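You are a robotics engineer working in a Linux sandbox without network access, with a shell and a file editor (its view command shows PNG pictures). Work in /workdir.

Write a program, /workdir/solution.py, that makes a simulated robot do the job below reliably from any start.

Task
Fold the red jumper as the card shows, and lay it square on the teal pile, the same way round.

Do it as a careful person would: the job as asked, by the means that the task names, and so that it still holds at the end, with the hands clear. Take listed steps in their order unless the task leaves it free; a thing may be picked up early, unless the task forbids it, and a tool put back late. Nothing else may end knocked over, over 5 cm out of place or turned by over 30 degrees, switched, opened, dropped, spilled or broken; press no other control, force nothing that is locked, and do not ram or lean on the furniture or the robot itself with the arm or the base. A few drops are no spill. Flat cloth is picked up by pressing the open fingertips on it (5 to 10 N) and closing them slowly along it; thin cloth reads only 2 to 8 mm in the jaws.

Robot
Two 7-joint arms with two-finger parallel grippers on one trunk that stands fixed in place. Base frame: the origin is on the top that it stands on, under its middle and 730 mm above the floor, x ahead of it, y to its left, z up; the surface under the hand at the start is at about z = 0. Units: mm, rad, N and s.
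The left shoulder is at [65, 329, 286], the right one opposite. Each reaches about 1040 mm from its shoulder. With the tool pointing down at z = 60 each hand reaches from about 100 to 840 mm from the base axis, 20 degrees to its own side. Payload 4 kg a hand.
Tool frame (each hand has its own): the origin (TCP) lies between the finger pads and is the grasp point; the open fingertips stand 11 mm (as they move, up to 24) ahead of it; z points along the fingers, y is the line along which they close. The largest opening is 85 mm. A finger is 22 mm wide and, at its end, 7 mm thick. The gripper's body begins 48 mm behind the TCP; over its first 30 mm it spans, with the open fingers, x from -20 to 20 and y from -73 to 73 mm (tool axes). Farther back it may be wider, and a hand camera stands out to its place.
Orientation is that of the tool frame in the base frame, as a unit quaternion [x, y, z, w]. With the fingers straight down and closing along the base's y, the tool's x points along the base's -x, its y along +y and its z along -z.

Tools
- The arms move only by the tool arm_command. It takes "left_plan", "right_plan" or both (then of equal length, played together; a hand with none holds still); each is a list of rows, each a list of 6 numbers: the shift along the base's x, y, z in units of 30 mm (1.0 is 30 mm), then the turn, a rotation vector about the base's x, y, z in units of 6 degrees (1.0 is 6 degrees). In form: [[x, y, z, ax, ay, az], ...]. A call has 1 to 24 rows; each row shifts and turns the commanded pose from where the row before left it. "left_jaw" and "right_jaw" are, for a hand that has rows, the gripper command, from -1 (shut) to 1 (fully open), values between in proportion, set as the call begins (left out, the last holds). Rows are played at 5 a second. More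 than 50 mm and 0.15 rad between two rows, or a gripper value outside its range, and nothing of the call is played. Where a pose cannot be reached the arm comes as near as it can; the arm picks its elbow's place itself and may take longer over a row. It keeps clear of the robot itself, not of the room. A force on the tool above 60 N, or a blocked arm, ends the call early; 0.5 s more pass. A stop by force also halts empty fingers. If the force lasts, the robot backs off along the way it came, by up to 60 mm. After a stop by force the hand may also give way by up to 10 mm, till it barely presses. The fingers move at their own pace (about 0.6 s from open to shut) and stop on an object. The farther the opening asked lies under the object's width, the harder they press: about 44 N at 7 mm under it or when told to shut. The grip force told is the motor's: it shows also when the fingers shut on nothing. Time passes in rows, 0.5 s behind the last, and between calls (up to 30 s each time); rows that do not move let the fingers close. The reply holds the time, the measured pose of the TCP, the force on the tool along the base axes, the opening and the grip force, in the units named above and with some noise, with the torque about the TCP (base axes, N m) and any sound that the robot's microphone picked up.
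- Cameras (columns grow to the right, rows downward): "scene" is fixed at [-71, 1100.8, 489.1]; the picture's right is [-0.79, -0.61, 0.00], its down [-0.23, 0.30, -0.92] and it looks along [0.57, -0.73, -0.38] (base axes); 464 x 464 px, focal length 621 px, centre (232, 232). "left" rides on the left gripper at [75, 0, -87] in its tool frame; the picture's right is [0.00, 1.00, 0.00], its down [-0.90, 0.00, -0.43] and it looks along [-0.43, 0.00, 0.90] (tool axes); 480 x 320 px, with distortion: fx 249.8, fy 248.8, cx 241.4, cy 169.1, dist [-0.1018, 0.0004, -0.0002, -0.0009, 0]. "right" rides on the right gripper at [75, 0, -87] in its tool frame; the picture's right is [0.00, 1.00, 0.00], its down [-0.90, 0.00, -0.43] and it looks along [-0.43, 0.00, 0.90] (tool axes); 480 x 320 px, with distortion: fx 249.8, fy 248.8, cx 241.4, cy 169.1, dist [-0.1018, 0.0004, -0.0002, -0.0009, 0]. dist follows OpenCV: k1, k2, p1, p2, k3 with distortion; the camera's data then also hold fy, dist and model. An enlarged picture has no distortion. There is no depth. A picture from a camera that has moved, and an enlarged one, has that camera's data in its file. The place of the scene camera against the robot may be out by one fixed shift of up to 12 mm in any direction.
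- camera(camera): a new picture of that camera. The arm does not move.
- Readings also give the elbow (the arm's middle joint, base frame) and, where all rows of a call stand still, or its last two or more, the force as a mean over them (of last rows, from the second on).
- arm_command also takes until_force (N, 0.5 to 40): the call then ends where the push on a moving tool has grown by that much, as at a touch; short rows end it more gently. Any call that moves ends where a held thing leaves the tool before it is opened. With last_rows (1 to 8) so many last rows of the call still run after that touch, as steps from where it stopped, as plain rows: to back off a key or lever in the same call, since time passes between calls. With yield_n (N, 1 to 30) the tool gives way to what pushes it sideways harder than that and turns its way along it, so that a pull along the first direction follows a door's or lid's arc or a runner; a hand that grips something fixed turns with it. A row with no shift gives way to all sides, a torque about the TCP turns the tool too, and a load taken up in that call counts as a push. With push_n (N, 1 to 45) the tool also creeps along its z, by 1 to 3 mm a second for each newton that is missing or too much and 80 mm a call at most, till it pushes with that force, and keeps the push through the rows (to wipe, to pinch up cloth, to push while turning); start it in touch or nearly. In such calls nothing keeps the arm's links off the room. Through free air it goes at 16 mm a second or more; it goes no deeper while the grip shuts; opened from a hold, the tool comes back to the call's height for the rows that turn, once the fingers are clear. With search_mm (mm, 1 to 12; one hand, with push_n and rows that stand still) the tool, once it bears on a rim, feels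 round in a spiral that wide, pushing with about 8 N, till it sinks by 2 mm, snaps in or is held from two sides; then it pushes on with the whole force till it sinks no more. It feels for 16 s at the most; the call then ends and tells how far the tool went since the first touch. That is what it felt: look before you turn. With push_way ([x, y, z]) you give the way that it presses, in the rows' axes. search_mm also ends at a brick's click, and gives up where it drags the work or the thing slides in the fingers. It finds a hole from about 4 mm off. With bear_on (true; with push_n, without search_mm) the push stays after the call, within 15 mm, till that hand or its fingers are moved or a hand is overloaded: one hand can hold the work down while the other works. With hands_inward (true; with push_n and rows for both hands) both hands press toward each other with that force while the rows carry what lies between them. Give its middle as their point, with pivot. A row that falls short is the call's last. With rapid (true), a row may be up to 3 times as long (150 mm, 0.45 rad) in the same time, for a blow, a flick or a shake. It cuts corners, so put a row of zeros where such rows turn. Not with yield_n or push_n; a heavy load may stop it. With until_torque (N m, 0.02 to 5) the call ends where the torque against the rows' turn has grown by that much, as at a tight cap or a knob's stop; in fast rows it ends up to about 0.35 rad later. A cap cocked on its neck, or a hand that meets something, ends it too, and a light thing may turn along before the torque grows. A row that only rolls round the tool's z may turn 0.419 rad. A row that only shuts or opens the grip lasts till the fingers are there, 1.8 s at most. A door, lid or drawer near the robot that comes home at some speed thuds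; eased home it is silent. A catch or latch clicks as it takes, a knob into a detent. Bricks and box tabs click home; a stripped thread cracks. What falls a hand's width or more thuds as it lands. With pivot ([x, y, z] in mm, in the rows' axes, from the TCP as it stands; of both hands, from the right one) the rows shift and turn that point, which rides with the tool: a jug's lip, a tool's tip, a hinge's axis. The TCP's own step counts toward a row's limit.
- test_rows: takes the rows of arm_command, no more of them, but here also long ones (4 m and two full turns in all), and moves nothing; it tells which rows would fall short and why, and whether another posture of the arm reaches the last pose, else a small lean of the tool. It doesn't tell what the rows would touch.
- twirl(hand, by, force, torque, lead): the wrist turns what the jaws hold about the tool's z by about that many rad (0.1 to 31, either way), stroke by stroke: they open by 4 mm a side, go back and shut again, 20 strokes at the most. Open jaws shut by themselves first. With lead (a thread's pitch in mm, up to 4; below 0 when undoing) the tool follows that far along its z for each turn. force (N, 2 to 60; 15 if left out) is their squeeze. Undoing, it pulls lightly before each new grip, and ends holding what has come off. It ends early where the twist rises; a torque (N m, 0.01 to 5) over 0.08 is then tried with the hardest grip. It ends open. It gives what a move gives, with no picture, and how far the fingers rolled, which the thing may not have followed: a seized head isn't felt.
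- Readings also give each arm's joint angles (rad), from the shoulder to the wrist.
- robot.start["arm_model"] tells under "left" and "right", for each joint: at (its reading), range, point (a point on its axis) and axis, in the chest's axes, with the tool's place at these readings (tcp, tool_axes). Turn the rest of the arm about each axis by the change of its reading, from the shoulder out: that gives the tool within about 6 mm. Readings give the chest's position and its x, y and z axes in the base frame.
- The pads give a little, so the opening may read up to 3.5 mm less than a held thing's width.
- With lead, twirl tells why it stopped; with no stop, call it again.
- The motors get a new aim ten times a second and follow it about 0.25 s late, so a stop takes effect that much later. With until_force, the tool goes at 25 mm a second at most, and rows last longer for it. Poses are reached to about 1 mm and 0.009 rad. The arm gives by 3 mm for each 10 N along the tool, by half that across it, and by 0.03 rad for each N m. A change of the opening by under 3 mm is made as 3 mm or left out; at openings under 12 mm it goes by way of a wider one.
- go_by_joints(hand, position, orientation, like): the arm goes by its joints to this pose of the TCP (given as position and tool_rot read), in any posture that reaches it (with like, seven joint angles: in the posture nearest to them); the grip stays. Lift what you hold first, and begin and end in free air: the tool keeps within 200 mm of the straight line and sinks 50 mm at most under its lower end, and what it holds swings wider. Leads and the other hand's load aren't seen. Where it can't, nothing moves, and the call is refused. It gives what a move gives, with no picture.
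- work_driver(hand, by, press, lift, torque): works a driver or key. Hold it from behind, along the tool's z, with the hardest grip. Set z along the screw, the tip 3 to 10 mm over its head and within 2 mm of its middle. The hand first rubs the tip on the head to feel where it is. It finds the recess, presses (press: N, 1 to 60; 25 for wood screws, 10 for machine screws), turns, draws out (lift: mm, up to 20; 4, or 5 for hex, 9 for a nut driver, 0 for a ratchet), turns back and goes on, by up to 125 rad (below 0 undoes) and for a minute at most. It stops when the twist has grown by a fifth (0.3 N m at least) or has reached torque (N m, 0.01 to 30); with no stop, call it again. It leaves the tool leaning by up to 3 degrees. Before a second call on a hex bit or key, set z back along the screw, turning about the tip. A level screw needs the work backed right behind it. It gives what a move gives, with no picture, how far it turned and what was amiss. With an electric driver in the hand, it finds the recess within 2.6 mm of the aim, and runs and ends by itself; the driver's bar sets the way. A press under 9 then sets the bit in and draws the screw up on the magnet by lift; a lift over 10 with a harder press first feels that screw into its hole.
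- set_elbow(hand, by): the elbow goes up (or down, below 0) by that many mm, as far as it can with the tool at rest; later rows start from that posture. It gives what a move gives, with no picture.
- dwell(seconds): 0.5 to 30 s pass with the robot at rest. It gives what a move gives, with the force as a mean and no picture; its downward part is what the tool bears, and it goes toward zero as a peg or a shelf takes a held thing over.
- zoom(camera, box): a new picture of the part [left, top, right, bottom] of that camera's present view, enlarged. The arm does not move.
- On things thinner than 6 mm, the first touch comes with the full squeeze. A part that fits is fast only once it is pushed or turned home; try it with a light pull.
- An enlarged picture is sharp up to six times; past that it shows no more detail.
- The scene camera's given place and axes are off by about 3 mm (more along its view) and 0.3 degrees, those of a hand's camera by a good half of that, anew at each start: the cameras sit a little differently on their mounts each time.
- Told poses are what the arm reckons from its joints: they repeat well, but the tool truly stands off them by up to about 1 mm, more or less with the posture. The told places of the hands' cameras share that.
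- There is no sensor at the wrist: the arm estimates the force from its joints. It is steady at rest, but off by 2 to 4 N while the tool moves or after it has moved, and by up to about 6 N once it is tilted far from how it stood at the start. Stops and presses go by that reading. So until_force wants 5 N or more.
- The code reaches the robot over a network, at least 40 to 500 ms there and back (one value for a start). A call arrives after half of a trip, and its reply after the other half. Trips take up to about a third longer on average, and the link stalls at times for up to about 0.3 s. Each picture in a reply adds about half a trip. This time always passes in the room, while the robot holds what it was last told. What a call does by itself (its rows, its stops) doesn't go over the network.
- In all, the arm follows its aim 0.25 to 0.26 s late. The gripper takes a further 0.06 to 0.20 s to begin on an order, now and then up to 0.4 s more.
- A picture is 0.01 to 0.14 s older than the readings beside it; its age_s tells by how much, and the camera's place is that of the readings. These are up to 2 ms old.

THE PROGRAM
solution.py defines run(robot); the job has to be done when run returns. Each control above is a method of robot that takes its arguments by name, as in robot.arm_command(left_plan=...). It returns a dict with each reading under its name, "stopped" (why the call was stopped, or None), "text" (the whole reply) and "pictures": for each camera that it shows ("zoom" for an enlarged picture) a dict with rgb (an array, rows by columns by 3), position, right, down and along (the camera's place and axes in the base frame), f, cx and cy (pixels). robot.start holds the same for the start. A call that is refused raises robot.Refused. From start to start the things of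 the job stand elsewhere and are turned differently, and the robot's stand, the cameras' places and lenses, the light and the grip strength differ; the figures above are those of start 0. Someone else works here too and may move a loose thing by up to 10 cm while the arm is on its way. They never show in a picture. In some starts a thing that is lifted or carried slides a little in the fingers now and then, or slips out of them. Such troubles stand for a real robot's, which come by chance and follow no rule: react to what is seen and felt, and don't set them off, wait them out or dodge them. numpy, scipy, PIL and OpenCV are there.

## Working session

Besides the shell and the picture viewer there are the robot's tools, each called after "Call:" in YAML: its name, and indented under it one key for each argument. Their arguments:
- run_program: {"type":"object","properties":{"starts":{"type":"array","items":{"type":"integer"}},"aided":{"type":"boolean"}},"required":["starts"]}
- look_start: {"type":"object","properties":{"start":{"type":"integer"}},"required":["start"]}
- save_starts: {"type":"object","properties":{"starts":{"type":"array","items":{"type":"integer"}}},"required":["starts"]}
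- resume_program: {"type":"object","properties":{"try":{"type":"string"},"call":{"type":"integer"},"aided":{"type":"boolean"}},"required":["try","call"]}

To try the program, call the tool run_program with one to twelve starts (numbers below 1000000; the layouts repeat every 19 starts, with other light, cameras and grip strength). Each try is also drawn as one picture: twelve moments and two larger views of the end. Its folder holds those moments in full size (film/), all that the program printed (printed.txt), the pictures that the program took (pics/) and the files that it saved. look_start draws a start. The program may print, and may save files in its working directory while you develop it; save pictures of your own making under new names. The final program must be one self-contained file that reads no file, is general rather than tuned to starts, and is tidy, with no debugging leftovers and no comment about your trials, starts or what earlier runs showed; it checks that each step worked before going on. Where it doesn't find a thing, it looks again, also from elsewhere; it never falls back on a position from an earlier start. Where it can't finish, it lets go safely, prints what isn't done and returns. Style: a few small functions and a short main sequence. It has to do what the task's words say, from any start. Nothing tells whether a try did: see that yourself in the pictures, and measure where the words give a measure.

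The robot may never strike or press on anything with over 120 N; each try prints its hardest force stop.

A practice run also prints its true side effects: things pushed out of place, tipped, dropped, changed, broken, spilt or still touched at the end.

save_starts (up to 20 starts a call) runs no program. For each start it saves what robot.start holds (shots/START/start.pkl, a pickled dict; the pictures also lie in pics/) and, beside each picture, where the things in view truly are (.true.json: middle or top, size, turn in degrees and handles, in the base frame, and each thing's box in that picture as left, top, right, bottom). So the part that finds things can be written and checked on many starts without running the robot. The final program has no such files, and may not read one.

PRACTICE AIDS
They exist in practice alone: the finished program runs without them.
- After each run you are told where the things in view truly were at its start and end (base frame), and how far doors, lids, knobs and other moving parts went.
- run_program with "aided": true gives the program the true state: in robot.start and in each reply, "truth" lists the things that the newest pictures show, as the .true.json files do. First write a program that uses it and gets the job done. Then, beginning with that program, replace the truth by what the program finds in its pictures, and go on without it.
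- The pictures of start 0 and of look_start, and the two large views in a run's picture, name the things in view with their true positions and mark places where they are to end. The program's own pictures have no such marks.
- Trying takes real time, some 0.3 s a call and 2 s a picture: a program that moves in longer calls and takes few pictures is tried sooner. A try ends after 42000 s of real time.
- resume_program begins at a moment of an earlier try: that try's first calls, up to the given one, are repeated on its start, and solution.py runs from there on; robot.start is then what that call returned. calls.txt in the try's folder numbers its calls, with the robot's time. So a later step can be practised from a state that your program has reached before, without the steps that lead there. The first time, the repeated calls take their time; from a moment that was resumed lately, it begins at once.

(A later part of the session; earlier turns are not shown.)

```bash
cd /workdir; cat src/c_hands.py src/z_dev.py; cat build.sh
```

```text
# ---------------------------------------------------------------- handling and looking

def arc(start, end, rise, count=6):
    """Poses over an arch from one pose to another."""
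    part = np.linspace(0, np.pi, count + 1)[1:, None]
    return start + (end - start) * (1 - np.cos(part)) / 2 + np.sin(part) * pose((0, 0), rise, 0)


def pinch(arms, grips, width, inward=(0, 0), press=0.5):
    """Presses the open fingertips on the cloth and shuts them, the outer one sliding inward to the grip."""
    slide = np.array(inward) * width / 2
    if any(arms.overlap(g[:3], 22) for g in grips.values()):
        raise Trouble('the jumper lies too near to the wall or the card')
    for again in range(3):
        grips = {h: arms.leant(h, shifted(g, again * 3 * np.array(inward))) for h, g in grips.items()}
        down = arms.touching({h: shifted(g, -slide) for h, g in grips.items()}, width, press + again)
        arms.move({h: [shifted(g, z=np.clip(arms.pose(h)[2], 60, 110)), shifted(g, z=50)] for h, g in down.items()}, jaw=width)
        arms.move(down, step=25, pressing=True)
        log(arms, 'down')  # dev
        arms.move({h: [g, g] for h, g in arms.touching(grips, 0, press + again).items()}, jaw=0, step=20, pressing=True)
        log(arms, 'shut')  # dev
        grips = {h: g for h, g in grips.items() if arms.width(h) < 1.2}
        if not grips:
            return
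        arms.hold(grips, width)
        arms.move({h: shifted(arms.pose(h), z=60) for h in grips})
    raise Trouble('the fingers did not catch the cloth')


def check_held(arms, hands):
    if any(arms.width(h) < 0.7 for h in hands):
        raise Trouble('the jumper slipped out of the fingers')


def let_go(arms, hands, way, width=26):
    """Opens the fingers, strokes the edge flat along that way and lifts them."""
    log(arms, 'laid')  # dev
    arms.hold(hands, width)
    arms.move({h: [shifted(arms.pose(h), way, 9), shifted(arms.pose(h), way, 75)] for h in hands})


def put_down(arms):
    """Lowers whatever the hands hold, opens them and lifts them clear."""
    holding = [h for h in HANDS if 0.7 < arms.width(h) < 20]
    for goal, hands, jaw in ((lambda p: shifted(p, z=min(100 - p[2], 0)), holding, None), (lambda p: p, HANDS, 40),
                             (lambda p: shifted(p, (-15, 0), max(170 - p[2], 0)), HANDS, 40)):
        try:
            if hands:
                arms.move({h: goal(arms.pose(h)) for h in hands}, jaw)
        except (Trouble, Knock):
            continue


def aside(arms, hand, y):
    """A pose where the hand waits on its own side of the line y."""
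    return pose((arms.wall - 320, max(y + 330 * SIDE[hand], arms.card[1] - 920)), 155, 45 * SIDE[hand])


def outward(hand, xy):
    """The heading that puts the camera on the hand's own side, as far as its wrist turns."""
    k = SIDE[hand]
    return k * min(90, 138 + k * bearing(xy - shoulder(hand)[:2]))


def look(arms, y, level=8):
    """The table points that the jumper covers, each half seen by the hand above it."""
    ways = {}
    for h, k in SIDE.items():
        p, xy = arms.pose(h), np.array([min(arms.wall - 360, 350), y + 130 * k])
        back = (np.clip(p[0], xy[0] - 60, xy[0] + 40), y + k * max(k * (p[1] - y), 130))
        ways[h] = [shifted(p, z=max(100 - p[2], 0)), pose(back, max(p[2], 170), outward(h, xy)),
                   pose(xy, 380, outward(h, xy), (0, 6 * k))]
    for part in (slice(2), 2):
        arms.move({h: way[part] for h, way in ways.items()}, jaw=40)
        for h in HANDS:
            arms.unwind(h)
    log(arms, 'look')  # dev
    left, right = (sample(p, redness(p), GRID, level) for p in map(arms.picture, HANDS))
    show_truth(arms)  # dev
    arms.move({h: shifted(arms.pose(h), z=-210) for h in HANDS})
    return largest_patch(np.where(GRID[..., 1] > y, left, right) > RED)


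def look_down(arms, xy):
    """A picture from straight above that place, taken with the left hand leant clear of the shelf."""
    arms.move({'left': pose(xy + [38, -50], 300, 90, (20, 12))})
    return arms.picture('left')


# ================================================================ dev
import os, time, builtins, traceback
START=int(os.getcwd().split('start')[-1].split('_')[0]) if 'start' in os.getcwd() else int(os.environ.get('START',17))
_log=open('log.txt','a') if 'start' in os.getcwd() else None
_t0=time.time()
np.set_printoptions(suppress=True,precision=1,linewidth=200,legacy='1.25')
def say(*a): builtins.print(*a,file=_log,flush=True)
def log(arms,tag,q=False):
    r=arms.state; arms.tag=tag; ps={h:arms.pose(h) for h in HANDS}
    for h in HANDS: ps[h][:3]-=arms.sunk[h]
    say(f"[{tag}] t={r['time_s']} real={time.time()-_t0:.0f}",*[f"{h[0]}:{ps[h].round().astype(int).tolist()} F{np.round(r[h+'_wrist_force']).astype(int).tolist()} w{r[h+'_width']} sw{arms.swing(h)}" for h in HANDS])
    if q:
        for h in HANDS: say('     ',h,r[h+'_joint angles'],r[h+'_elbow'])
class Spy:
    def __init__(s,robot): s.r=robot; s.start=robot.start; s.Refused=robot.Refused; s.known={}; s.n=0
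    def __getattr__(s,name):
        def call(**kw):
            try: r=getattr(s.r,name)(**kw)
            except s.Refused as e: say('   REFUSED',name,e); raise
            for t in r.get('truth',[]): s.known[t['name']+(' top' if t['centre'][2]>30 and 'teal' in t['name'] else '')]=t
            bad=[f'{k}: {v}' for k,v in r.items() if 'out of reach' in k]
            if r.get('stopped') or (bad and name!='set_elbow'): say('   TROUBLE',name,r.get('stopped'),bad,[(r[h+'_position'],r[h+'_joint angles'],r[h+'_elbow']) for h in HANDS])
            return r
        return call
def show_truth(arms):
    t=arms.robot.known.get('red jumper')
    if t: say('    truth',*[f"{k}={np.array(t[k]).astype(int).tolist()}" for k in ('centre','own_corners','neck','top_z') if k in t],t.get('lies_open'))
def snap(arms,*cams):
    for c in cams: arms.picture(c)
def widths(q):
    out=[]
    for u in (30,55,100,160,220,280,340):
        try: out.append(f'{u}:{edge(q,1,1,u-8,u+8):.0f}/{edge(q,1,-1,u-8,u+8):.0f}')
        except Trouble: pass
    return ' '.join(out)+f' ends {q[:,0].min():.0f} {q[:,0].max():.0f}'
def report(arms,pile,picture,last=False):
    q=pile.local(largest_patch(sample(picture,redness(picture),GRID,76)>RED,15)); log(arms,'end')
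    t=arms.robot.known.get('red jumper'); more=''
    if t: more=f"neck {pile.local(np.array(t['neck'][:2]))} z{t['neck'][2]} top {t['top_z']} cz {t['centre'][2]}"
    say('RESULT u',*[f'{edge(q,0,k,-70,70):.0f}' for k in (-1,1)],'v',*[f'{edge(q,1,k,-70,70):.0f}' for k in (-1,1)],'box',q.min(0),q.max(0),more,'pile',*pile.origin.round(),round(pile.angle))
    if t: say('    corners',pile.local(np.array(t['corners'])[:,:2]).round().tolist())
    if last:
        say('misfit',misfit(picture,pile))
        arms.move({'left':pose(pile.at(-10,170),100,pile.angle+90,-50*pile.v)},jaw=85); arms.picture('left'); arms.picture('scene')
_run=run
def run(robot):
    try: _run(robot)
    except Exception: say(traceback.format_exc())
#!/bin/sh
cd /workdir; cat src/a_motion.py src/b_vision.py > core.py; cat src/a_motion.py src/b_vision.py src/c_hands.py src/d_steps.py src/z_dev.py src/v.py > solution.py
```

```bash
cd /workdir; cat src/d_steps.py
```

```text
# ---------------------------------------------------------------- finding the things

def locate_card(arms):
    """Finds the card, and with it the wall, and lowers the hands clear of the shelf."""
    for camera in ('scene', 'left', 'right', 'scene'):
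        card = find_card(arms.picture(camera))
        if card is not None:
            break
    else:
        raise Trouble('the card was not found')
    arms.card = card - [30, 0]
    arms.move({h: pose((min(p[0], arms.wall - 310), p[1]), 180, p[3]) for h, p in zip(HANDS, map(arms.pose, HANDS))}, jaw=40)
    for h, k in SIDE.items():
        arms.unwind(h, 60 * k)


def locate_pile(arms):
    """Looks for the pile from above, in front of the card, and measures the card from there too."""
    scene = arms.picture('scene')
    teal = largest_patch(sample(scene, redness(scene), GRID, 40) < TEAL, 9)
    before_card = arms.card - [170, 0]
    for xy in [teal.mean(0)] * (len(teal) > 100) + [before_card + [0, y] for y in (0, -130, 130)]:
        picture = look_down(arms, xy)
        card, pile = find_card(picture, arms.card), find_pile(picture)
        arms.card = arms.card if card is None else card
        if pile is not None:
            return pile
    raise Trouble('the teal pile was not found')


def locate_cuffs(arms):
    """Gives the grips on the two outermost tips; on a heap they are turned so that the sleeves untwist when lifted."""
    scene = arms.picture('scene')
    free = (GRID[..., 0] < arms.wall - 50) & (GRID[..., 1] < arms.card[1] - 200)
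    heap = largest_patch((sample(scene, redness(scene), GRID, 45) > RED) & free)
    heap = heap if len(heap) > 300 else look(arms, 0)
    if len(heap) < 300:
        raise Trouble('the red jumper was not found')
    spots = heap.mean(0) + [[30, 110], [30, -110]]
    for _ in range(5):
        arms.move({h: pose(xy, 180, outward(h, xy)) for h, xy in zip(HANDS, spots)})
        log(arms, 'heap')  # dev
        left, right = tips = np.array([find_tip(largest_patch(sample(p, redness(p), GRID, 8) > RED, link=25), way)
                                       for p, way in zip(map(arms.picture, HANDS), (85, -62))])
        say('    tips', left, right)  # dev
        beyond = (tips - spots)[:, 1] * [1, -1]
        if beyond.max() < 15 and beyond.min() > -90 and abs(tips - spots)[:, 0].max() < 130:
            ahead = bearing(left - right) - 90
            if length(left - right) > 300:
                return {'left': pose(left, 0, 90), 'right': pose(right, 0, 90)}
            return {'left': pose(left + 10 * unit(ahead), 0, ahead - 120), 'right': pose(right + 10 * unit(ahead), 0, ahead - 67)}
        out = max((left - right)[1] / 2 + 30, 110)
        spots = np.c_[np.minimum(tips[:, 0], arms.wall - 150), tips[:, 1].mean() + np.array([out, -out])]
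    raise Trouble('the cuffs were not found')


def clear_line(arms, pile):
    """A line along x with room for the spread sleeves on both sides."""
    if arms.wall - 58 - BODY_LENGTH < 150:
        raise Trouble('there is no room to spread it between the robot and the wall')
    corner = min(pile.at(u, v)[1] for u in (-92, 92) for v in (-92, 92))
    return Frame((0, min(max(-10, arms.card[1] - 645), arms.card[1] - 445, corner - 355)), 0)


# ---------------------------------------------------------------- the steps, each with its fault in mm

def pull_between(arms):
    """The force with which the cloth draws the hands together."""
    forces = arms.robot.dwell(seconds=0.8)
    return (forces['right_wrist_force'][1] - forces['left_wrist_force'][1]) / 2


def check_cuffs(arms, y):
    """If a cuff has slipped, trails the jumper over the table by the other one, so that both show again."""
    holding = [h for h in HANDS if arms.width(h) > 0.7]
    if len(holding) == 1:
        hand, k, x = holding[0], SIDE[holding[0]], arms.wall - 370
        arms.move({OTHER[hand]: aside(arms, OTHER[hand], y - 60 * k)})
        arms.move({hand: [pose((x, y + v * k), z, 90) for v, z in ((100, 320), (-150, 300), (-150, 60), (330, 20))]})
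    check_held(arms, HANDS)


def lay_out(arms, line):
    """Hangs the jumper taut by its cuffs and draws it onto the table, the hem folded back toward the robot."""
    grips, y = locate_cuffs(arms), line.origin[1]
    for h in ('right', 'left'):
        arms.unwind(h, grips[h][3])
    pinch(arms, grips, 30, press=-0.5)
    show_truth(arms)  # dev
    cuff = {'left': y + 343, 'right': y - 273}
    start, end = np.interp(abs(y + 35), [60, 100], [146, 130]), np.clip(arms.wall - V['end'], 325, 430)

    def draw(*way):
        arms.move({h: [pose((x, cuff[h] + out * k), z, 90 - turn * k, (lean, 0)) for x, out, z, turn, lean in way] for h, k in SIDE.items()})
        if V['drop'] and way[0][1] == 27: arms.hold([V['drop']], 40); arms.hold([V['drop']], 0); V['drop'] = 0  # dev
        check_cuffs(arms, y)
    arms.move({h: [shifted(g, (-25, 0), 100), pose((min(390, arms.wall - 320), (g[1] + cuff[h]) / 2), 200, (g[3] + 100) / 2)]
               for h, g in grips.items()})
    draw((start, 0, 325, 0, -48))
    log(arms, 'slack', True)  # dev
    slack = pull_between(arms)
    for _ in range(4):
        draw((start, 27, 325, 0, -48))
        pull = pull_between(arms) - slack
        log(arms, f'up {slack:.1f} {pull:.1f}')  # dev
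        if pull > V['taut'] or cuff['right'] < y - 310:
            break
        cuff['right'] -= 15
    cuff['right'] += np.clip(8 * (pull - 3.6), 0, 22)
    draw((start, 0, 315, 20, -46))
    arms.hold(HANDS, None)
    draw((start + 3, 0, 180, 20, -30), (end - 17, 4, 35, 20, 0), (end, 4, 12, 20, 0))
    log(arms, 'drawn', True)  # dev
    arms.hold(HANDS, 50)


def turn_hem_out(arms, line, points):
    """Takes the hem by its corners and lays it over, away from the robot."""
    if not 140 < edge(points, 0, 1, -60, 60) - edge(points, 0, -1, -60, 60) < 270 or np.ptp(points[:, 1]) < 500:
        raise Trouble('the corners of the hem were not found')
    middle = np.median(points[:, 1])
    points = points[abs(points[:, 1] - middle) < 180]
    crease, grips = edge(points, 0, 1, middle - 90, middle + 90), {}
    outer = 'left' if line.at(0, middle)[1] > 0 else 'right'
    for h, k in SIDE.items():
        v = points[np.argmax(points @ [-1, 0.8 * k]), 1] - 16 * k
        xy = line.at(edge(points, 0, -1, v - 10, v + 10) + 24, v)
        grips[h] = pose(xy, 0, outward(h, xy) if h == outer else 90 * SIDE[outer], (4, 0))
    say('    hem', *[g[:2] for g in grips.values()], crease)  # dev
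    pinch(arms, grips, 34, line.u)
    (x, y), across = (grips['left'] + grips['right'])[:2] / 2, (grips['left'] - grips['right'])[:2]
    half, radius = length(across)[0] / 2 + 3, np.clip(crease - x, 170, 190)
    end, straight = min(crease + radius + 20, arms.wall - 100), y - radius * across[0] / across[1]

    def draw(*way):
        arms.move({h: [pose((x, y + half * k), z, 90 * SIDE[outer], (lean, 0)) for x, y, z, lean in way] for h, k in SIDE.items()})
    draw((x + 0.3 * radius, y, 0.5 * radius, 0), (crease, straight, 0.95 * radius, 0),
         (crease + 0.7 * radius, straight, 0.65 * radius, 0), (end, straight, 8, -10))
    log(arms, 'flipped')  # dev
    arms.hold(HANDS, 22)
    draw(*[(end + x, straight, 6, 0) for x in (12, 24, 36)])


def spread(arms, line, _):
    """Spreads the jumper face down, its neck toward the robot."""
    lay_out(arms, line)
    turn_hem_out(arms, line, line.local(look(arms, line.origin[1])))


def spread_fault(points):
    points = find_body(points).local(points)
    return max(points[:, 0].min() - 14, *(least - min(sides(points, u) * [1, -1]) for u, least in ((36, 70), (260, 122), (340, 105))))


def draw_back(arms, line, points):
    """Draws the spread jumper away from the wall by its shoulders."""
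    body, by = find_body(points + line.origin), wall_fault(points, arms.wall) + 18
    grips = {h: pose(body.at(44, 88 * k), 0, body.angle + 90 * k, 6 * body.u - 6 * k * body.v) for h, k in SIDE.items()}
    arms.move({h: shifted(g, z=130) for h, g in grips.items()})
    pinch(arms, grips, 34, body.u)
    arms.move({h: [shifted(g, -by / 2 * body.u, 16), shifted(g, -by * body.u, 8) + pose((0, 0), 0, 0, 10 * body.u)]
               for h, g in grips.items()}, step=25)
    let_go(arms, HANDS, -30 * body.u)


def wall_fault(points, wall):
    return points[:, 0].max() - (wall - 58)


def side_excess(points, k):
    """How far that side stands out beyond its fold line, at the shoulder, at the hem and between them."""
    return [max(k * sides(points, u)) - limit for u, limit in
            ((48, FOLD_AT_SHOULDER + 18), (BODY_LENGTH - 17, FOLD_AT_HEM + 18), (260, FOLD_AT_HEM + 16))]


def stroke_side(arms, body, hand):
    """Strokes the middle of a folded side inward where it stands up."""
    k = SIDE[hand]
    arms.move({OTHER[hand]: aside(arms, OTHER[hand], body.origin[1])})
    arms.move({hand: [pose(body.at(255, k * v), z, body.angle + 90 * k) for v, z in ((135, 120), (135, 20), (80, 17), (35, 12), (35, 90))]},
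              jaw=44, step=30)


def fold_side(arms, body, points, hand):
    """Folds that hand's side of the body in, by the shoulder and the corner of the hem."""
    k, y, other = SIDE[hand], body.origin[1], OTHER[hand]
    inward, folds = -k * body.v, []
    for excess, (u, out, line, z, lean) in zip(side_excess(points, k), (
            (62, SHOULDER_OUT, FOLD_AT_SHOULDER, 16, 6),
            (BODY_LENGTH - 17, min(max(k * sides(points, BODY_LENGTH - 17)), 140), FOLD_AT_HEM, 11, 0))):
        flap = out - 26 - line
        grip = pose(body.at(u, k * (line + flap)), 0, body.angle, 6 * inward)
        if excess > 0:
            folds.append((grip, pose(body.at(u, k * (line - max(flap, 12))), z, body.angle, -25 * inward + lean * body.u), max(flap, 8) + 10))
    if not folds:
        return stroke_side(arms, body, hand)
    jobs = dict(zip((hand, other), folds))
    if other in jobs:
        arms.move({hand: shifted(folds[0][0], (0, 30 * k), 130), other: pose((arms.wall - 210, y - 130 * k), 170, body.angle)})
        arms.move({other: shifted(folds[1][0], z=100)})
    else:
        arms.move({hand: shifted(folds[0][0], z=150), other: aside(arms, other, y)})
    pinch(arms, {h: job[0] for h, job in jobs.items()}, 36, inward)
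    ways = {h: list(arc(arms.pose(h), *job[1:])) for h, job in jobs.items()}
    if other in jobs:
        ways = {hand: [arms.pose(hand)] * V['lead'] + ways[hand], other: ways[other] + ways[other][-1:] * V['lead']}
    arms.move(ways, step=30)
    let_go(arms, jobs, 32 * inward)
    if other in jobs:
        arms.move({other: pose((arms.wall - 240, y - 160 * k), 170, 0), hand: pose((folds[0][0][0], y + 160 * k), 150, 0)})


def side_fault(points, hand):
    return max(side_excess(points, SIDE[hand]))


def lay_sleeve(arms, body, points, hand):
    """Swings the sleeve over by its cuff and lays it down along the body."""
    k = SIDE[hand]
    cuff, direction = find_cuff(points, k)
    root, start = np.array([42, k * (2 * FOLD_AT_SHOULDER - SHOULDER_OUT)]), cuff - 24 * unit(direction)
    (du, dv), radius = start - root, length(start - root)[0]
    final = -k * np.degrees(np.arcsin(min((abs(root[1]) + 38) / radius, 0.5)))
    heading, turn, along = body.angle + direction - 90 * k, 180 * k - direction + final, unit(body.angle + final)
    inward = -unit(body.angle + direction)
    grip = pose(body.at(*start), 0, heading, 6 * inward)
    arms.move({hand: shifted(grip, z=130), OTHER[hand]: aside(arms, OTHER[hand], body.origin[1])})
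    pinch(arms, {hand: grip}, 36, inward)
    way = [pose(body.at(*(root + [du - 4, out * dv])), up * abs(dv), heading + part * turn)
           for out, up, part in ((0.88, 0.3, 0.05), (0.58, 0.7, 0.25), (0, 0.9, 0.5))]
    for part in (0.35, 0.7):
        ray = (1 - part) * np.array([du, 0, abs(dv)]) + part * radius * np.array([*unit(final), 0])
        ray *= 0.93 * radius / length(ray)
        way.append(pose(body.at(*(root + ray[:2])), ray[2] + 8, heading + turn * (1 + part) / 2, -15 * part * along))
    way.append(pose(body.at(*(root + (radius - 3) * unit(final))), 15, heading + turn, -20 * along))
    arms.move({hand: way}, step=35)
    let_go(arms, [hand], 25 * along)


def sleeve_fault(points, hand):
    return np.sort(SIDE[hand] * points[:, 1])[-40] - 125


def fold_hem(arms, body, points):
    """Folds the hem up to the shoulders."""
    upper, lower = sides(points, 55).mean(), sides(points, BODY_LENGTH - 14).mean()
    u = points[abs(points[:, 1] - upper) < 60, 0].min() + V['land'] + 26
    hem = {h: edge(points, 0, 1, lower + 62 * k - 10, lower + 62 * k + 10) - 26 for h, k in SIDE.items()}
    arms.move({h: pose((arms.wall - 320, body.origin[1] + 130 * k), 120, 90 * k) for h, k in SIDE.items()})
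    pinch(arms, {h: pose(body.at(hem[h], lower + 62 * k), 0, body.angle + 90 * k, -6 * body.u - 10 * k * body.v)
                 for h, k in SIDE.items()}, 36, -body.u)
    arms.move({h: arc(arms.pose(h), pose(body.at(u, upper + 62 * k), 23, body.angle + 90 * k, 22 * body.u - 10 * k * body.v),
                      0.43 * (hem[h] - u), 8) for h, k in SIDE.items()}, step=35)
    let_go(arms, HANDS, -34 * body.u, 28)


def hem_fault(points):
    return np.ptp(points[:, 0]) - 225


def repeat(arms, frame, points, step, fault, *hand):
    """Does a step until a new look shows that it worked, and gives the jumper's points in the frame."""
    for _ in range(3):
        try:
            step(arms, frame, points, *hand)
        except Trouble:
            say(traceback.format_exc().splitlines()[-1])  # dev
            put_down(arms)
        points = frame.local(look(arms, frame.origin[1]))
        try:
            left_over = fault(points, *hand)
        except Trouble:
            left_over = np.inf
        say('   ', step.__name__, *hand, 'fault', np.round(left_over), widths(points) if len(points) else '')  # dev
        if left_over <= 0:
            return points
    if left_over > 25:
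        raise Trouble(f"the step '{step.__name__.replace('_', ' ')}' did not work")
    return points


def carry(arms, way, jaw=0):
    """Takes the hands side by side through (place, height, direction, lean along it, how far the cloth is laid over).

    A leaning hand holds the cloth by one corner of its fingertips, so that corner is put in place.
    """
    goals = {h: [] for h in HANDS}
    for xy, z, angle, lean, over in way:
        frame, (up, ahead) = Frame(xy, angle), unit(90 * over)
        poses = {h: pose(frame.at(0, V['apart'] * k), z, angle + 90, lean * frame.u - (1 + 11 * k) * frame.v) for h, k in SIDE.items()}
        turns, resting = arms.eased({h: np.array([p, p]) for h, p in poses.items()}), arms.touching(poses, jaw, -z)
        for h, p in poses.items():
            corner = V['corner'] * abs(turns[h][1].apply([1, 0, 0]) @ [*(ahead * frame.u), up])
            lag = corner * ahead + over * V['lag'] * abs(turns[h][1].apply([1, 0, 0])[2])
            goals[h].append(shifted(p, -lag * frame.u, over * (resting[h][2] - z) - corner * up))
    arms.move(goals, jaw, step=35, turn=6)


def take_packet(arms, packet, width):
    """Pinches all layers at the collar end, one hand after the other so that each can stand upright."""
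    grips = {h: pose(packet.at(0, 65 * k), 0, packet.angle + 90, 7 * packet.u) for h, k in SIDE.items()}
    arms.move({h: pose((arms.wall - 380, packet.origin[1] + 160 * k), 170, 90 if k > 0 else 0) for h, k in SIDE.items()})
    arms.unwind('right', 90)
    arms.unwind('left')
    pinch(arms, {'left': grips['left']}, width, packet.u, 1.5)
    lean = arms.leant('right', shifted(grips['right'], -width / 2 * packet.u))[4:] - 20 * packet.v
    arms.move({'left': pose(grips['left'][:2], 17, packet.angle + 90, lean)})
    pinch(arms, {'right': grips['right']}, width, packet.u, 1.5)


def turn_onto_pile(arms, body, points, pile):
    """Lifts the folded jumper by its collar end and lays it over onto the pile, face up."""
    top, end, bite = points[:, 0].min(), edge(points, 0, 1, -40, 40), V['land'] + V['bite']
    middle = (sides(points, top + 90).mean() + sides(points, end - 30).mean()) / 2
    packet, hang = Frame(body.at(top + bite, middle), body.angle), end - top - bite + 5
    take_packet(arms, packet, bite + 4)
    carry(arms, [(packet.at(u, 0), z, packet.angle, 0, 0) for u, z in ((15, 65), (55, 130), (80, 180), (80, 240))])
    log(arms, 'lifted'); snap(arms, 'left'); show_truth(arms)  # dev
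    check_held(arms, HANDS)
    pile, down = Frame(pile.at(0, -3), pile.angle), V['down'] + 0.27 * max(10 - pile.angle, 0)
    carry(arms, [((max(arms.wall - 400, 250), (packet.origin[1] + pile.origin[1]) / 2), 255, pile.angle / 2, 0, 0),
                 (pile.at(-20, 0), 260, pile.angle, 0, 0), (pile.at(down, 0), hang + 90, pile.angle, 0, 0)])
    log(arms, 'over'); snap(arms, 'scene')  # dev
    last = down + hang + V['more']
    carry(arms, [(pile.at(down + on * (last - down), 0), 63 + up * (hang - 4), pile.angle, V['roll'] * min(1.3 * on, 1), on)
                 for on, up in ((0.03, 1), (0.3, 0.83), (0.62, 0.55), (0.88, 0.24), (1, 0))])
    log(arms, 'placed'); snap(arms, 'scene'); show_truth(arms)  # dev
    carry(arms, [(pile.at(last, 0), 59, pile.angle, V['roll'], 1)], 28)
    carry(arms, [(pile.at(last + u, 0), z, pile.angle, lean, 1) for u, z, lean in
                 ((25, V['out_z'], V['out_roll']), (bite + 5, V['out_z'] - 2, V['out_roll']), (bite + 5, 150, -10))], 28)
    arms.move({'right': aside(arms, 'right', pile.origin[1] - 100) + pose((0, 0), 0, 90), 'left': pose(pile.at(0, 40), 240, 90)})


def stroke(arms, pile, way, width, **manner):
    """Takes the left hand's open fingertips, side by side across the pile, through (u, v, z, turn)."""
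    poses = [pose(pile.at(u, v), z + 1 - drawn_back(width), pile.angle + turn, -6 * pile.u) for u, v, z, turn in way]
    arms.move({'left': [arms.leant('left', p, NEAREST + 16) for p in poses]}, jaw=width, **manner)


def comb(arms, pile):
    """Strokes over the collar, so that it unfolds and spreads."""
    stroke(arms, pile, [(u, 0, z, 0) for u, z in ((V['comb'], 140), (V['comb'], 67), (40, 66))], 44, step=30)
    stroke(arms, pile, [(u, 0, z, 0) for u, z in ((50, 63), (60, 62), (90, 62), (90, 140))], 85, step=30)


def draw_out(arms, pile):
    """Draws the top layer toward the collar with the open fingertips, which rolls the fold out to length."""
    for _ in range(3):
        picture = look_down(arms, pile.origin)
        report(arms, pile, picture)  # dev
        (line, skew), moved = find_band(picture, pile), pile_shift(picture, pile)
        short = V['line'] + moved - line
        say('    band', round(line), round(skew), 'moved', round(moved))  # dev
        if short < 5 or moved > 35:
            return
        start, pull = line + V['draw_u'], min(1.15 * short + 4, 44 - moved)
        stroke(arms, pile, [(start, 0, z, np.clip(skew, -pull, pull)) for z in (150, V['draw_z'], V['draw_z'])], 85, pressing=True)
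        log(arms, 'press')  # dev
        stroke(arms, pile, [(start + pull, 0, V['draw_z'], 0)], 85, step=12, pressing=True)
        log(arms, 'drew')  # dev
        stroke(arms, pile, [(start + pull, 0, 140, 0)], 85)


def pat(arms, pile):
    """Presses the fold flat."""
    for v in (48, -48):
        above, on = (V['pat_u'], v, 130, 0), (V['pat_u'], v, V['pat_z'] + 2, 0)
        stroke(arms, pile, [above], 48)
        stroke(arms, pile, [on, on], 48, step=25)
        log(arms, 'pat')  # dev
        stroke(arms, pile, [above], 48)


def fold_jumper(arms):
    locate_card(arms)
    pile = locate_pile(arms)
    line = clear_line(arms, pile)
    say('variant', V, 'card', arms.card, 'pile', pile.origin, pile.angle, 'y', line.origin[1])  # dev
    points = repeat(arms, line, None, spread, spread_fault)
    if wall_fault(points, arms.wall) > 0:
        points = repeat(arms, line, points, draw_back, lambda points: wall_fault(points, arms.wall))
    body = find_body(points + line.origin)
    points = body.local(points + line.origin)
    say('    frame', body.origin, body.angle, widths(points))  # dev
    for step, fault in ((fold_side, side_fault), (lay_sleeve, sleeve_fault)):
        for hand in HANDS:
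            points = repeat(arms, body, points, step, fault, hand)
    points = repeat(arms, body, points, fold_hem, hem_fault)
    pile = locate_pile(arms)
    turn_onto_pile(arms, body, points, pile)
    report(arms, pile, look_down(arms, pile.origin))  # dev
    comb(arms, pile)
    draw_out(arms, pile)
    pat(arms, pile)
    picture = look_down(arms, pile.origin)
    report(arms, pile, picture, True)  # dev
    if misfit(picture, pile) > 25:
        raise Trouble('it does not lie square on the pile')


def run(robot):
    arms = Arms(robot)
    arms = Arms(Spy(robot))  # dev
    try:
        fold_jumper(arms)
    except (Trouble, Knock, robot.Refused) as trouble:
        say(traceback.format_exc())  # dev
        if arms.card is not None:
            put_down(arms)
        print(f'The jumper is not folded onto the pile: {trouble}')
```

```bash
cd /workdir; grep -n TROUBLE runs/034_*/log.txt | cut -c1-260; cat runs/034_start881/log.txt | cut -c1-200 | head -120
```

```text
runs/034_start876/log.txt:77:   TROUBLE arm_command stopped in row 2 (left hand): the held thing left the tool; the commanded pose is now the measured one [] [([243.6, 487.3, 147.1], [1.415, -0.415, 1.77, 2.354, 0.641, 0.888, 0.328], [47.0, 494.0, 673.0]), ([3
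runs/034_start876/log.txt:79:   TROUBLE arm_command stopped in row 2 (left hand): the held thing left the tool; the commanded pose is now the measured one [] [([207.9, 397.1, 142.2], [1.752, -0.293, 1.791, 2.477, 0.492, 0.89, 0.08], [93.9, 440.9, 691.0]), ([36
runs/034_start885/log.txt:73:   TROUBLE arm_command stopped in row 2 (left hand): the held thing left the tool; the commanded pose is now the measured one [] [([377.3, 389.7, 150.3], [-0.134, 0.323, 0.047, 2.051, 0.005, 0.864, 0.215], [191.9, 353.0, 685.2]), (
runs/034_start885/log.txt:88:   TROUBLE arm_command stopped in row 2 (left hand): the held thing left the tool; the commanded pose is now the measured one [] [([279.3, 344.9, 148.2], [0.059, 0.138, 0.143, 2.337, -0.019, 0.778, 0.136], [119.2, 332.0, 701.9]), (
runs/034_start896/log.txt:72:   TROUBLE arm_command stopped in row 2 (left hand): the held thing left the tool; the commanded pose is now the measured one [] [([285.5, 494.3, 146.3], [-0.23, 0.237, 0.379, 2.22, -0.009, 0.766, 0.813], [157.0, 358.8, 694.1]), ([
runs/034_start901/log.txt:78:   TROUBLE arm_command stopped in row 2 (left hand): the held thing left the tool; the commanded pose is now the measured one [] [([302.3, 526.1, 146.3], [-0.244, 0.298, 0.436, 2.14, -0.045, 0.784, 1.025], [180.9, 366.1, 687.0]), (
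runs/034_start905/log.txt:76:   TROUBLE arm_command stopped in row 2 (left hand): the held thing left the tool; the commanded pose is now the measured one [] [([207.5, 363.8, 145.8], [0.726, 0.079, 0.85, 2.477, 0.054, 0.812, 0.447], [93.1, 309.8, 705.1]), ([37
runs/034_start909/log.txt:75:   TROUBLE arm_command stopped in row 2 (left hand): the held thing left the tool; the commanded pose is now the measured one [] [([267.2, 499.3, 147.5], [-0.393, 0.215, 0.265, 2.236, 0.012, 0.775, 0.613], [141.9, 370.0, 697.1]), (
variant {'lead': 2, 'end': 285, 'taut': 2.6, 'drop': 0, 'comb': 20, 'land': 24, 'bite': 36, 'apart': 66, 'corner': 16, 'lag': 11, 'down': -111, 'more': 0, 'roll': -45, 'out_z': 61, 'out_roll': -12, 'l
    elbow right 1 -> -12 [ 276. -148.  514.] cost 1 gap 571
[heap] t=34.4 real=21 l:[390, 198, 179, 90, 8, 0] F[2, -3, -1] w40.5 sw2 r:[391, -22, 180, -90, 1, 0] F[1, 1, 0] w39.7 sw-33
    tips [353.2 151.2] [432.3  -0.5]
    elbow left 2 -> -12 [345. 198. 511.] cost 1 gap 223
    elbow right 1 -> -15 [386. -21. 514.] cost 1 gap 223
    elbow right -11 -> -21 [443.   3. 383.] cost 1 gap 175
[down] t=60.2 real=67 l:[361, 155, 4, -92, -1, -1] F[-1, 0, 11] w20.8 sw-13 r:[441, 5, 3, -40, 0, 0] F[0, 0, 6] w30.0 sw-17
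[shut] t=62.2 real=117 l:[362, 155, 4, -93, 1, 0] F[-2, 1, 11] w4.1 sw-13 r:[441, 4, 3, -39, 0, 1] F[1, -2, 6] w6.5 sw-17
    truth centre=[357, 72, 23] own_corners=[[363, 173, 8], [454, -3, 5], [385, 32, 9], [302, 60, 3]] neck=[419, 104, 1] top_z=87 0.19
[slack] t=71.4 real=336 l:[146, 333, 325, 90, -22, 0] F[2, 0, -3] w3.2 sw22 r:[146, -283, 326, 90, -23, 0] F[1, 1, -1] w4.9 sw19
      left [0.897, -0.339, 0.627, 2.016, 0.072, 1.772, -1.909] [-20.0, 441.0, 684.0]
      right [1.068, -0.3, 0.611, 2.002, -0.017, 1.737, 1.065] [7.0, -439.0, 688.9]
[up 0.0 1.1] t=74.0 real=412 l:[146, 360, 325, 90, -23, 0] F[0, -1, -2] w3.2 sw25 r:[146, -309, 325, 90, -23, 0] F[1, 2, 1] w4.9 sw23
[up 0.0 0.9] t=76.5 real=460 l:[146, 361, 325, 90, -23, 0] F[0, 0, -2] w3.2 sw25 r:[146, -326, 325, 90, -22, 0] F[0, 2, 0] w4.9 sw26
[up 0.0 0.9] t=78.9 real=506 l:[146, 359, 325, 90, -23, 0] F[0, -1, -2] w3.2 sw25 r:[147, -340, 325, 90, -22, 0] F[0, 2, -1] w4.9 sw28
[up 0.0 1.8] t=81.6 real=559 l:[146, 360, 326, 90, -23, 0] F[0, -2, -2] w3.2 sw25 r:[145, -355, 325, 90, -22, 0] F[0, 2, -1] w4.9 sw31
    elbow left -9 -> -15 [319. 335. 439.] cost 6 gap 484
    elbow right -6 -> -18 [ 317. -328.  440.] cost 6 gap 484
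[drawn] t=94.7 real=881 l:[325, 338, 13, 70, 0, 7] F[0, 0, 1] w3.2 sw-15 r:[325, -333, 12, 110, 0, -6] F[0, 0, 0] w4.3 sw-16
      left [0.532, 0.559, 0.55, 2.445, -0.632, 0.269, -0.653] [258.0, 221.0, 641.2]
      right [0.552, 0.564, 0.585, 2.449, -0.745, 0.286, 2.604] [257.1, -216.0, 639.7]
    elbow right -16 -> -33 [ 326. -297.  344.] cost 2 gap 267
    elbow left -15 -> -33 [326. 296. 344.] cost 2 gap 267
[look] t=133.7 real=1075 l:[230, 121, 381, 87, 0, 6] F[1, -2, 1] w40.0 sw1 r:[230, -140, 380, -90, 0, -6] F[1, 0, 0] w40.0 sw0
    truth centre=[244, -28, 7] own_corners=[[302, 340, 19], [337, -314, 2], [185, -184, 1], [192, 124, 1]] neck=[182, -36, 2] top_z=34 0.58
    hem [149.3  72. ] [ 141.3 -118. ] 290.7
[down] t=144.2 real=1095 l:[133, 71, 1, -90, 0, -3] F[0, 1, 8] w34.8 sw5 r:[125, -117, 3, -69, 8, -6] F[0, 0, 4] w34.0 sw-4
[shut] t=145.7 real=1133 l:[149, 71, 2, -90, 2, -3] F[0, 0, 5] w3.2 sw4 r:[141, -116, 4, -69, 6, -6] F[-2, 2, 8] w3.5 sw-4
    elbow right 0 -> -15 [ 261. -123.  471.] cost 10 gap 193
    elbow left 16 -> -21 [259.  70. 471.] cost 10 gap 193
    elbow right -20 -> -30 [ 379. -126.  444.] cost 1 gap 195
[flipped] t=162.1 real=1532 l:[481, 68, 9, -90, -3, 0] F[0, 1, 0] w3.2 sw-24 r:[482, -127, 8, -90, 4, 0] F[1, 0, 1] w3.5 sw-36
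    elbow right -36 -> -30 [ 460. -125.  342.] cost 4 gap 140
    elbow left -24 -> -30 [496.  68. 343.] cost 4 gap 140
[look] t=190.3 real=1695 l:[230, 120, 381, 87, 0, 6] F[1, -1, -2] w40.0 sw1 r:[231, -140, 380, -90, 0, -6] F[0, 0, -1] w39.7 sw1
    truth centre=[364, -39, 5] own_corners=[[304, 317, 19], [348, -318, 3], [258, -196, 1], [258, 107, 1]] neck=[211, -45, 2] top_z=31 0.82
    spread fault 22.0 220:27/-88 280:170/-227 340:327/-337 ends 210 536
[heap] t=195.6 real=1700 l:[414, 195, 180, 90, 12, 0] F[0, 2, 0] w40.0 sw0 r:[414, -24, 180, -90, 4, 0] F[-1, 0, 0] w39.7 sw3
    tips [326.3 302.8] [ 494.5 -105.4]
    elbow right 3 -> -12 [388. -25. 513.] cost 1 gap 224
[heap] t=201.2 real=1705 l:[328, 334, 180, 90, 0, 0] F[1, -1, 0] w40.0 sw0 r:[441, -135, 180, -90, 7, 0] F[1, 0, 0] w39.7 sw-9
    tips [324.6 310.6] [ 346.5 -244.9]
[heap] t=203.4 real=1708 l:[324, 341, 180, 90, 0, 0] F[2, 0, -1] w40.0 sw0 r:[346, -275, 180, -90, 0, 0] F[1, 0, 0] w39.7 sw-3
    tips [324.1 310.3] [ 337.4 -344.9]
[heap] t=206.1 real=1711 l:[324, 340, 180, 90, 0, 0] F[3, 0, -1] w40.0 sw0 r:[337, -375, 180, -90, 0, 0] F[0, 1, 0] w39.7 sw-3
    tips [324.1 310.5] [ 338.6 -345.2]
    elbow right 1 -> -12 [ 338. -343.  388.] cost 8 gap 463
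    elbow left -2 -> -24 [321. 312. 385.] cost 8 gap 463
    elbow right -8 -> -15 [ 328. -330.  353.] cost 7 gap 457
[down] t=226.1 real=1774 l:[324, 310, 3, 90, 0, 7] F[1, 0, 3] w30.5 sw-24 r:[339, -345, 6, 90, 2, -16] F[1, 0, 6] w30.0 sw-23
    elbow left -24 -> -33 [324. 271. 332.] cost 1 gap 212
    elbow right -23 -> -33 [ 329. -253.  324.] cost 1 gap 212
[shut] t=230.6 real=1872 l:[324, 310, 3, 90, 0, 7] F[0, 1, 2] w4.3 sw-32 r:[339, -346, 6, 90, 2, -16] F[-1, 2, 6] w5.7 sw-34
    truth centre=[365, -39, 5] own_corners=[[318, 320, 3], [349, -320, 7], [258, -196, 1], [258, 107, 1]] neck=[211, -45, 2] top_z=29 0.8
[slack] t=234.9 real=1972 l:[147, 333, 326, 90, -22, 0] F[4, 1, -2] w4.3 sw-39 r:[146, -283, 325, 90, -22, 0] F[0, 0, 0] w5.7 sw-46
      left [1.862, 0.463, 2.456, 2.018, -0.044, 1.791, -0.887] [21.0, 141.8, 661.1]
      right [1.946, 0.517, 2.396, 2.012, -0.138, 1.857, 2.135] [-2.0, -127.0, 650.0]
[up -0.3 1.0] t=237.5 real=2053 l:[146, 360, 324, 90, -23, -1] F[1, 0, -1] w4.3 sw-33 r:[146, -311, 326, 90, -22, 0] F[0, 1, 0] w5.7 sw-40
[up -0.3 1.0] t=240.0 real=2110 l:[146, 360, 325, 90, -23, 0] F[1, 0, -2] w4.3 sw-34 r:[146, -325, 325, 90, -23, 0] F[1, 1, -1] w5.7 sw-37
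[up -0.3 0.7] t=242.5 real=2170 l:[146, 360, 325, 90, -22, 0] F[2, 0, -1] w4.3 sw-35 r:[146, -340, 324, 90, -22, 0] F[0, 1, 0] w5.7 sw-35
[up -0.3 1.7] t=245.0 real=2222 l:[146, 361, 324, 90, -23, 0] F[1, -1, -1] w4.3 sw-33 r:[146, -355, 325, 90, -23, 0] F[0, 2, 0] w5.7 sw-31
    elbow left 12 -> -12 [317. 335. 439.] cost 8 gap 515
   REFUSED go_by_joints it found no way there; nothing moved
    elbow got 12
    elbow right 13 -> -15 [ 316. -329.  439.] cost 8 gap 515
   REFUSED go_by_joints it found no way there; nothing moved
    elbow got 13
    elbow left 12 -> 72 [310. 336. 368.] cost 28 gap 668
[drawn] t=258.1 real=2513 l:[325, 338, 12, 70, 0, 8] F[-1, 0, -1] w4.1 sw66 r:[325, -332, 12, 110, 0, -6] F[1, 0, 0] w5.7 sw8
      left [2.382, -1.14, 1.728, 2.459, 1.391, 1.276, -2.845] [344.3, 581.9, 467.2]
      right [2.971, -0.532, 2.871, 2.443, 0.916, 0.307, 0.96] [272.0, -347.9, 648.9]
[look] t=289.3 real=2559 l:[231, 120, 380, 87, 0, 6] F[0, 1, -1] w40.0 sw0 r:[231, -140, 379, -90, 0, -6] F[2, 0, 0] w39.7 sw1
    truth centre=[232, -17, 7] own_corners=[[317, 352, 6], [338, -304, 5], [163, -171, 6], [166, 139, 5]] neck=[129, -19, 11] top_z=31 0.57
    hem [149.3  88. ] [ 199.3 -188. ] 276.7
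    elbow right 0 -> -12 [ 160. -102.  373.] cost 1 gap 194
[down] t=303.7 real=2579 l:[132, 88, 3, -90, 4, 0] F[1, 2, 12] w34.8 sw9 r:[182, -188, 3, -90, 4, -16] F[2, 0, 4] w34.0 sw-11
[shut] t=305.7 real=2618 l:[148, 87, 5, -90, 4, 0] F[-1, 1, 17] w3.5 sw10 r:[200, -188, 4, -90, 4, -15] F[1, 0, 7] w4.1 sw-11
    elbow right -11 -> -21 [ 176. -102.  325.] cost 25 gap 194
    elbow left 21 -> -21 [260. 113. 470.] cost 47 gap 287
    elbow right -17 -> -33 [ 383. -163.  435.] cost 1 gap 215
[flipped] t=322.4 real=2920 l:[466, 124, 9, -90, 1, 0] F[0, 0, 4] w3.2 sw-31 r:[467, -162, 8, -90, 5, 0] F[1, 0, 2] w3.5 sw-34
[look] t=349.4 real=3040 l:[231, 120, 380, 87, 0, 6] F[0, -1, -1] w40.5 sw1 r:[230, -141, 380, -90, 0, -6] F[0, 0, 0] w39.7 sw0
    truth centre=[395, 14, 11] own_corners=[[302, 333, 6], [342, -303, 5], [492, -147, 18], [369, 114, 1]] neck=[443, -25, 2] top_z=44 0.44
    spread fault 109.0 340:273/-293 ends 296 518
[heap] t=354.5 real=3044 l:[424, 140, 180, 90, 10, 0] F[0, -1, -1] w40.5 sw1 r:[424, -79, 180, -90, 5, 0] F[0, 0, 0] w39.7 sw2
    tips [326.6 251.3] [ 465.8 -185.3]
[heap] t=357.4 real=3047 l:[326, 281, 180, 90, 0, 0] F[2, 2, 0] w40.5 sw1 r:[441, -215, 180, -90, 11, 0] F[0, 0, 1] w39.7 sw0
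    tips [313.2 325.4] [ 334.3 -281.1]
[heap] t=360.0 real=3050 l:[315, 356, 180, 90, 0, 0] F[2, 0, 1] w40.5 sw1 r:[334, -311, 180, -90, 0, 0] F[0, 1, 0] w39.7 sw1
    tips [312.8 326.4] [ 335.1 -278.6]
    elbow left -2 -> -21 [313. 327. 384.] cost 4 gap 359
    elbow right 2 -> -30 [ 335. -277.  384.] cost 4 gap 359
    elbow left -18 -> -51 [315. 310. 347.] cost 3 gap 227
[down] t=383.2 real=3125 l:[313, 325, 3, 90, 0, 9] F[1, 1, 3] w30.5 sw-53 r:[336, -278, 2, 90, 0, -1] F[0, 0, 6] w30.0 sw-28
[shut] t=385.1 real=3168 l:[313, 326, 3, 90, 0, 9] F[0, 0, -1] w5.9 sw-53 r:[335, -278, 3, 90, 0, -2] F[0, 1, 5] w4.9 sw-29
    truth centre=[394, 14, 11] own_corners=[[311, 334, 4], [339, -306, 8], [491, -148, 19], [368, 114, 1]] neck=[443, -25, 2] top_z=44 0.42
[slack] t=390.0 real=3293 l:[146, 334, 325, 90, -22, 0] F[1, 0, 0] w5.9 sw-42 r:[146, -283, 325, 90, -22, 0] F[1, 1, -1] w4.3 sw-37
      left [1.792, 0.487, 2.438, 2.019, -0.051, 1.796, -0.831] [31.9, 130.9, 656.0]
      right [2.103, 0.44, 2.433, 2.009, -0.124, 1.833, 1.991] [-18.1, -163.9, 665.1]
[up 0.5 0.8] t=392.4 real=3375 l:[146, 360, 325, 90, -23, 0] F[1, -1, -2] w5.9 sw-37 r:[145, -310, 325, 90, -23, 0] F[1, 2, 0] w4.3 sw-32
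[up 0.5 0.6] t=394.9 real=3426 l:[146, 360, 326, 90, -22, 0] F[0, -1, -2] w5.9 sw-38 r:[147, -325, 325, 90, -22, 0] F[0, 1, 0] w4.3 sw-31
[up 0.5 1.1] t=397.4 real=3472 l:[146, 360, 324, 90, -23, 0] F[0, -1, -1] w5.9 sw-36 r:[145, -340, 325, 90, -22, 0] F[0, 1, 0] w4.3 sw-27
[up 0.5 1.1] t=399.9 real=3510 l:[146, 360, 326, 90, -22, 0] F[1, -2, 0] w5.9 sw-37 r:[147, -355, 326, 90, -22, 0] F[1, 1, 0] w4.3 sw-25
    elbow left 11 -> -12 [315. 336. 440.] cost 7 gap 515
   REFUSED go_by_joints it found no way there; nothing moved
    elbow got 11
    elbow right 11 -> -15 [ 314. -329.  440.] cost 7 gap 515
   REFUSED go_by_joints it found no way there; nothing moved
    elbow got 11
    elbow left 12 -> 72 [308. 337. 370.] cost 28 gap 668
[drawn] t=413.5 real=3678 l:[324, 338, 12, 70, 0, 7] F[1, 1, -1] w5.1 sw66 r:[325, -332, 12, 110, 0, -6] F[0, 1, -1] w4.3 sw7
      left [2.379, -1.129, 1.737, 2.466, 1.398, 1.257, -2.847] [341.8, 582.2, 471.0]
      right [2.997, -0.529, 2.906, 2.447, 0.908, 0.29, 0.974] [270.8, -342.1, 649.8]
[look] t=445.2 real=3720 l:[231, 120, 380, 87, 0, 6] F[2, 0, -1] w40.0 sw1 r:[230, -140, 381, -90, 0, -6] F[0, 0, 0] w40.0 sw0
    truth centre=[239, 11, 12] own_corners=[[336, 340, 16], [327, -357, 3], [179, -151, 1], [166, 153, 9]] neck=[151, -3, 2] top_z=41 0.43
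<run_path>.Trouble: the corners of the hem were not found
[look] t=453.7 real=3728 l:[231, 121, 380, 87, 0, 6] F[0, 1, -2] w40.0 sw1 r:[231, -139, 380, -90, 0, -6] F[1, 1, -1] w40.0 sw1
    truth centre=[239, 11, 12] own_corners=[[336, 340, 16], [327, -357, 3], [179, -151, 1], [166, 153, 9]] neck=[151, -3, 2] top_z=41 0.43
    spread fault inf 160:155/-108 220:232/-217 280:279/-262 340:333/302 ends 136 338
```

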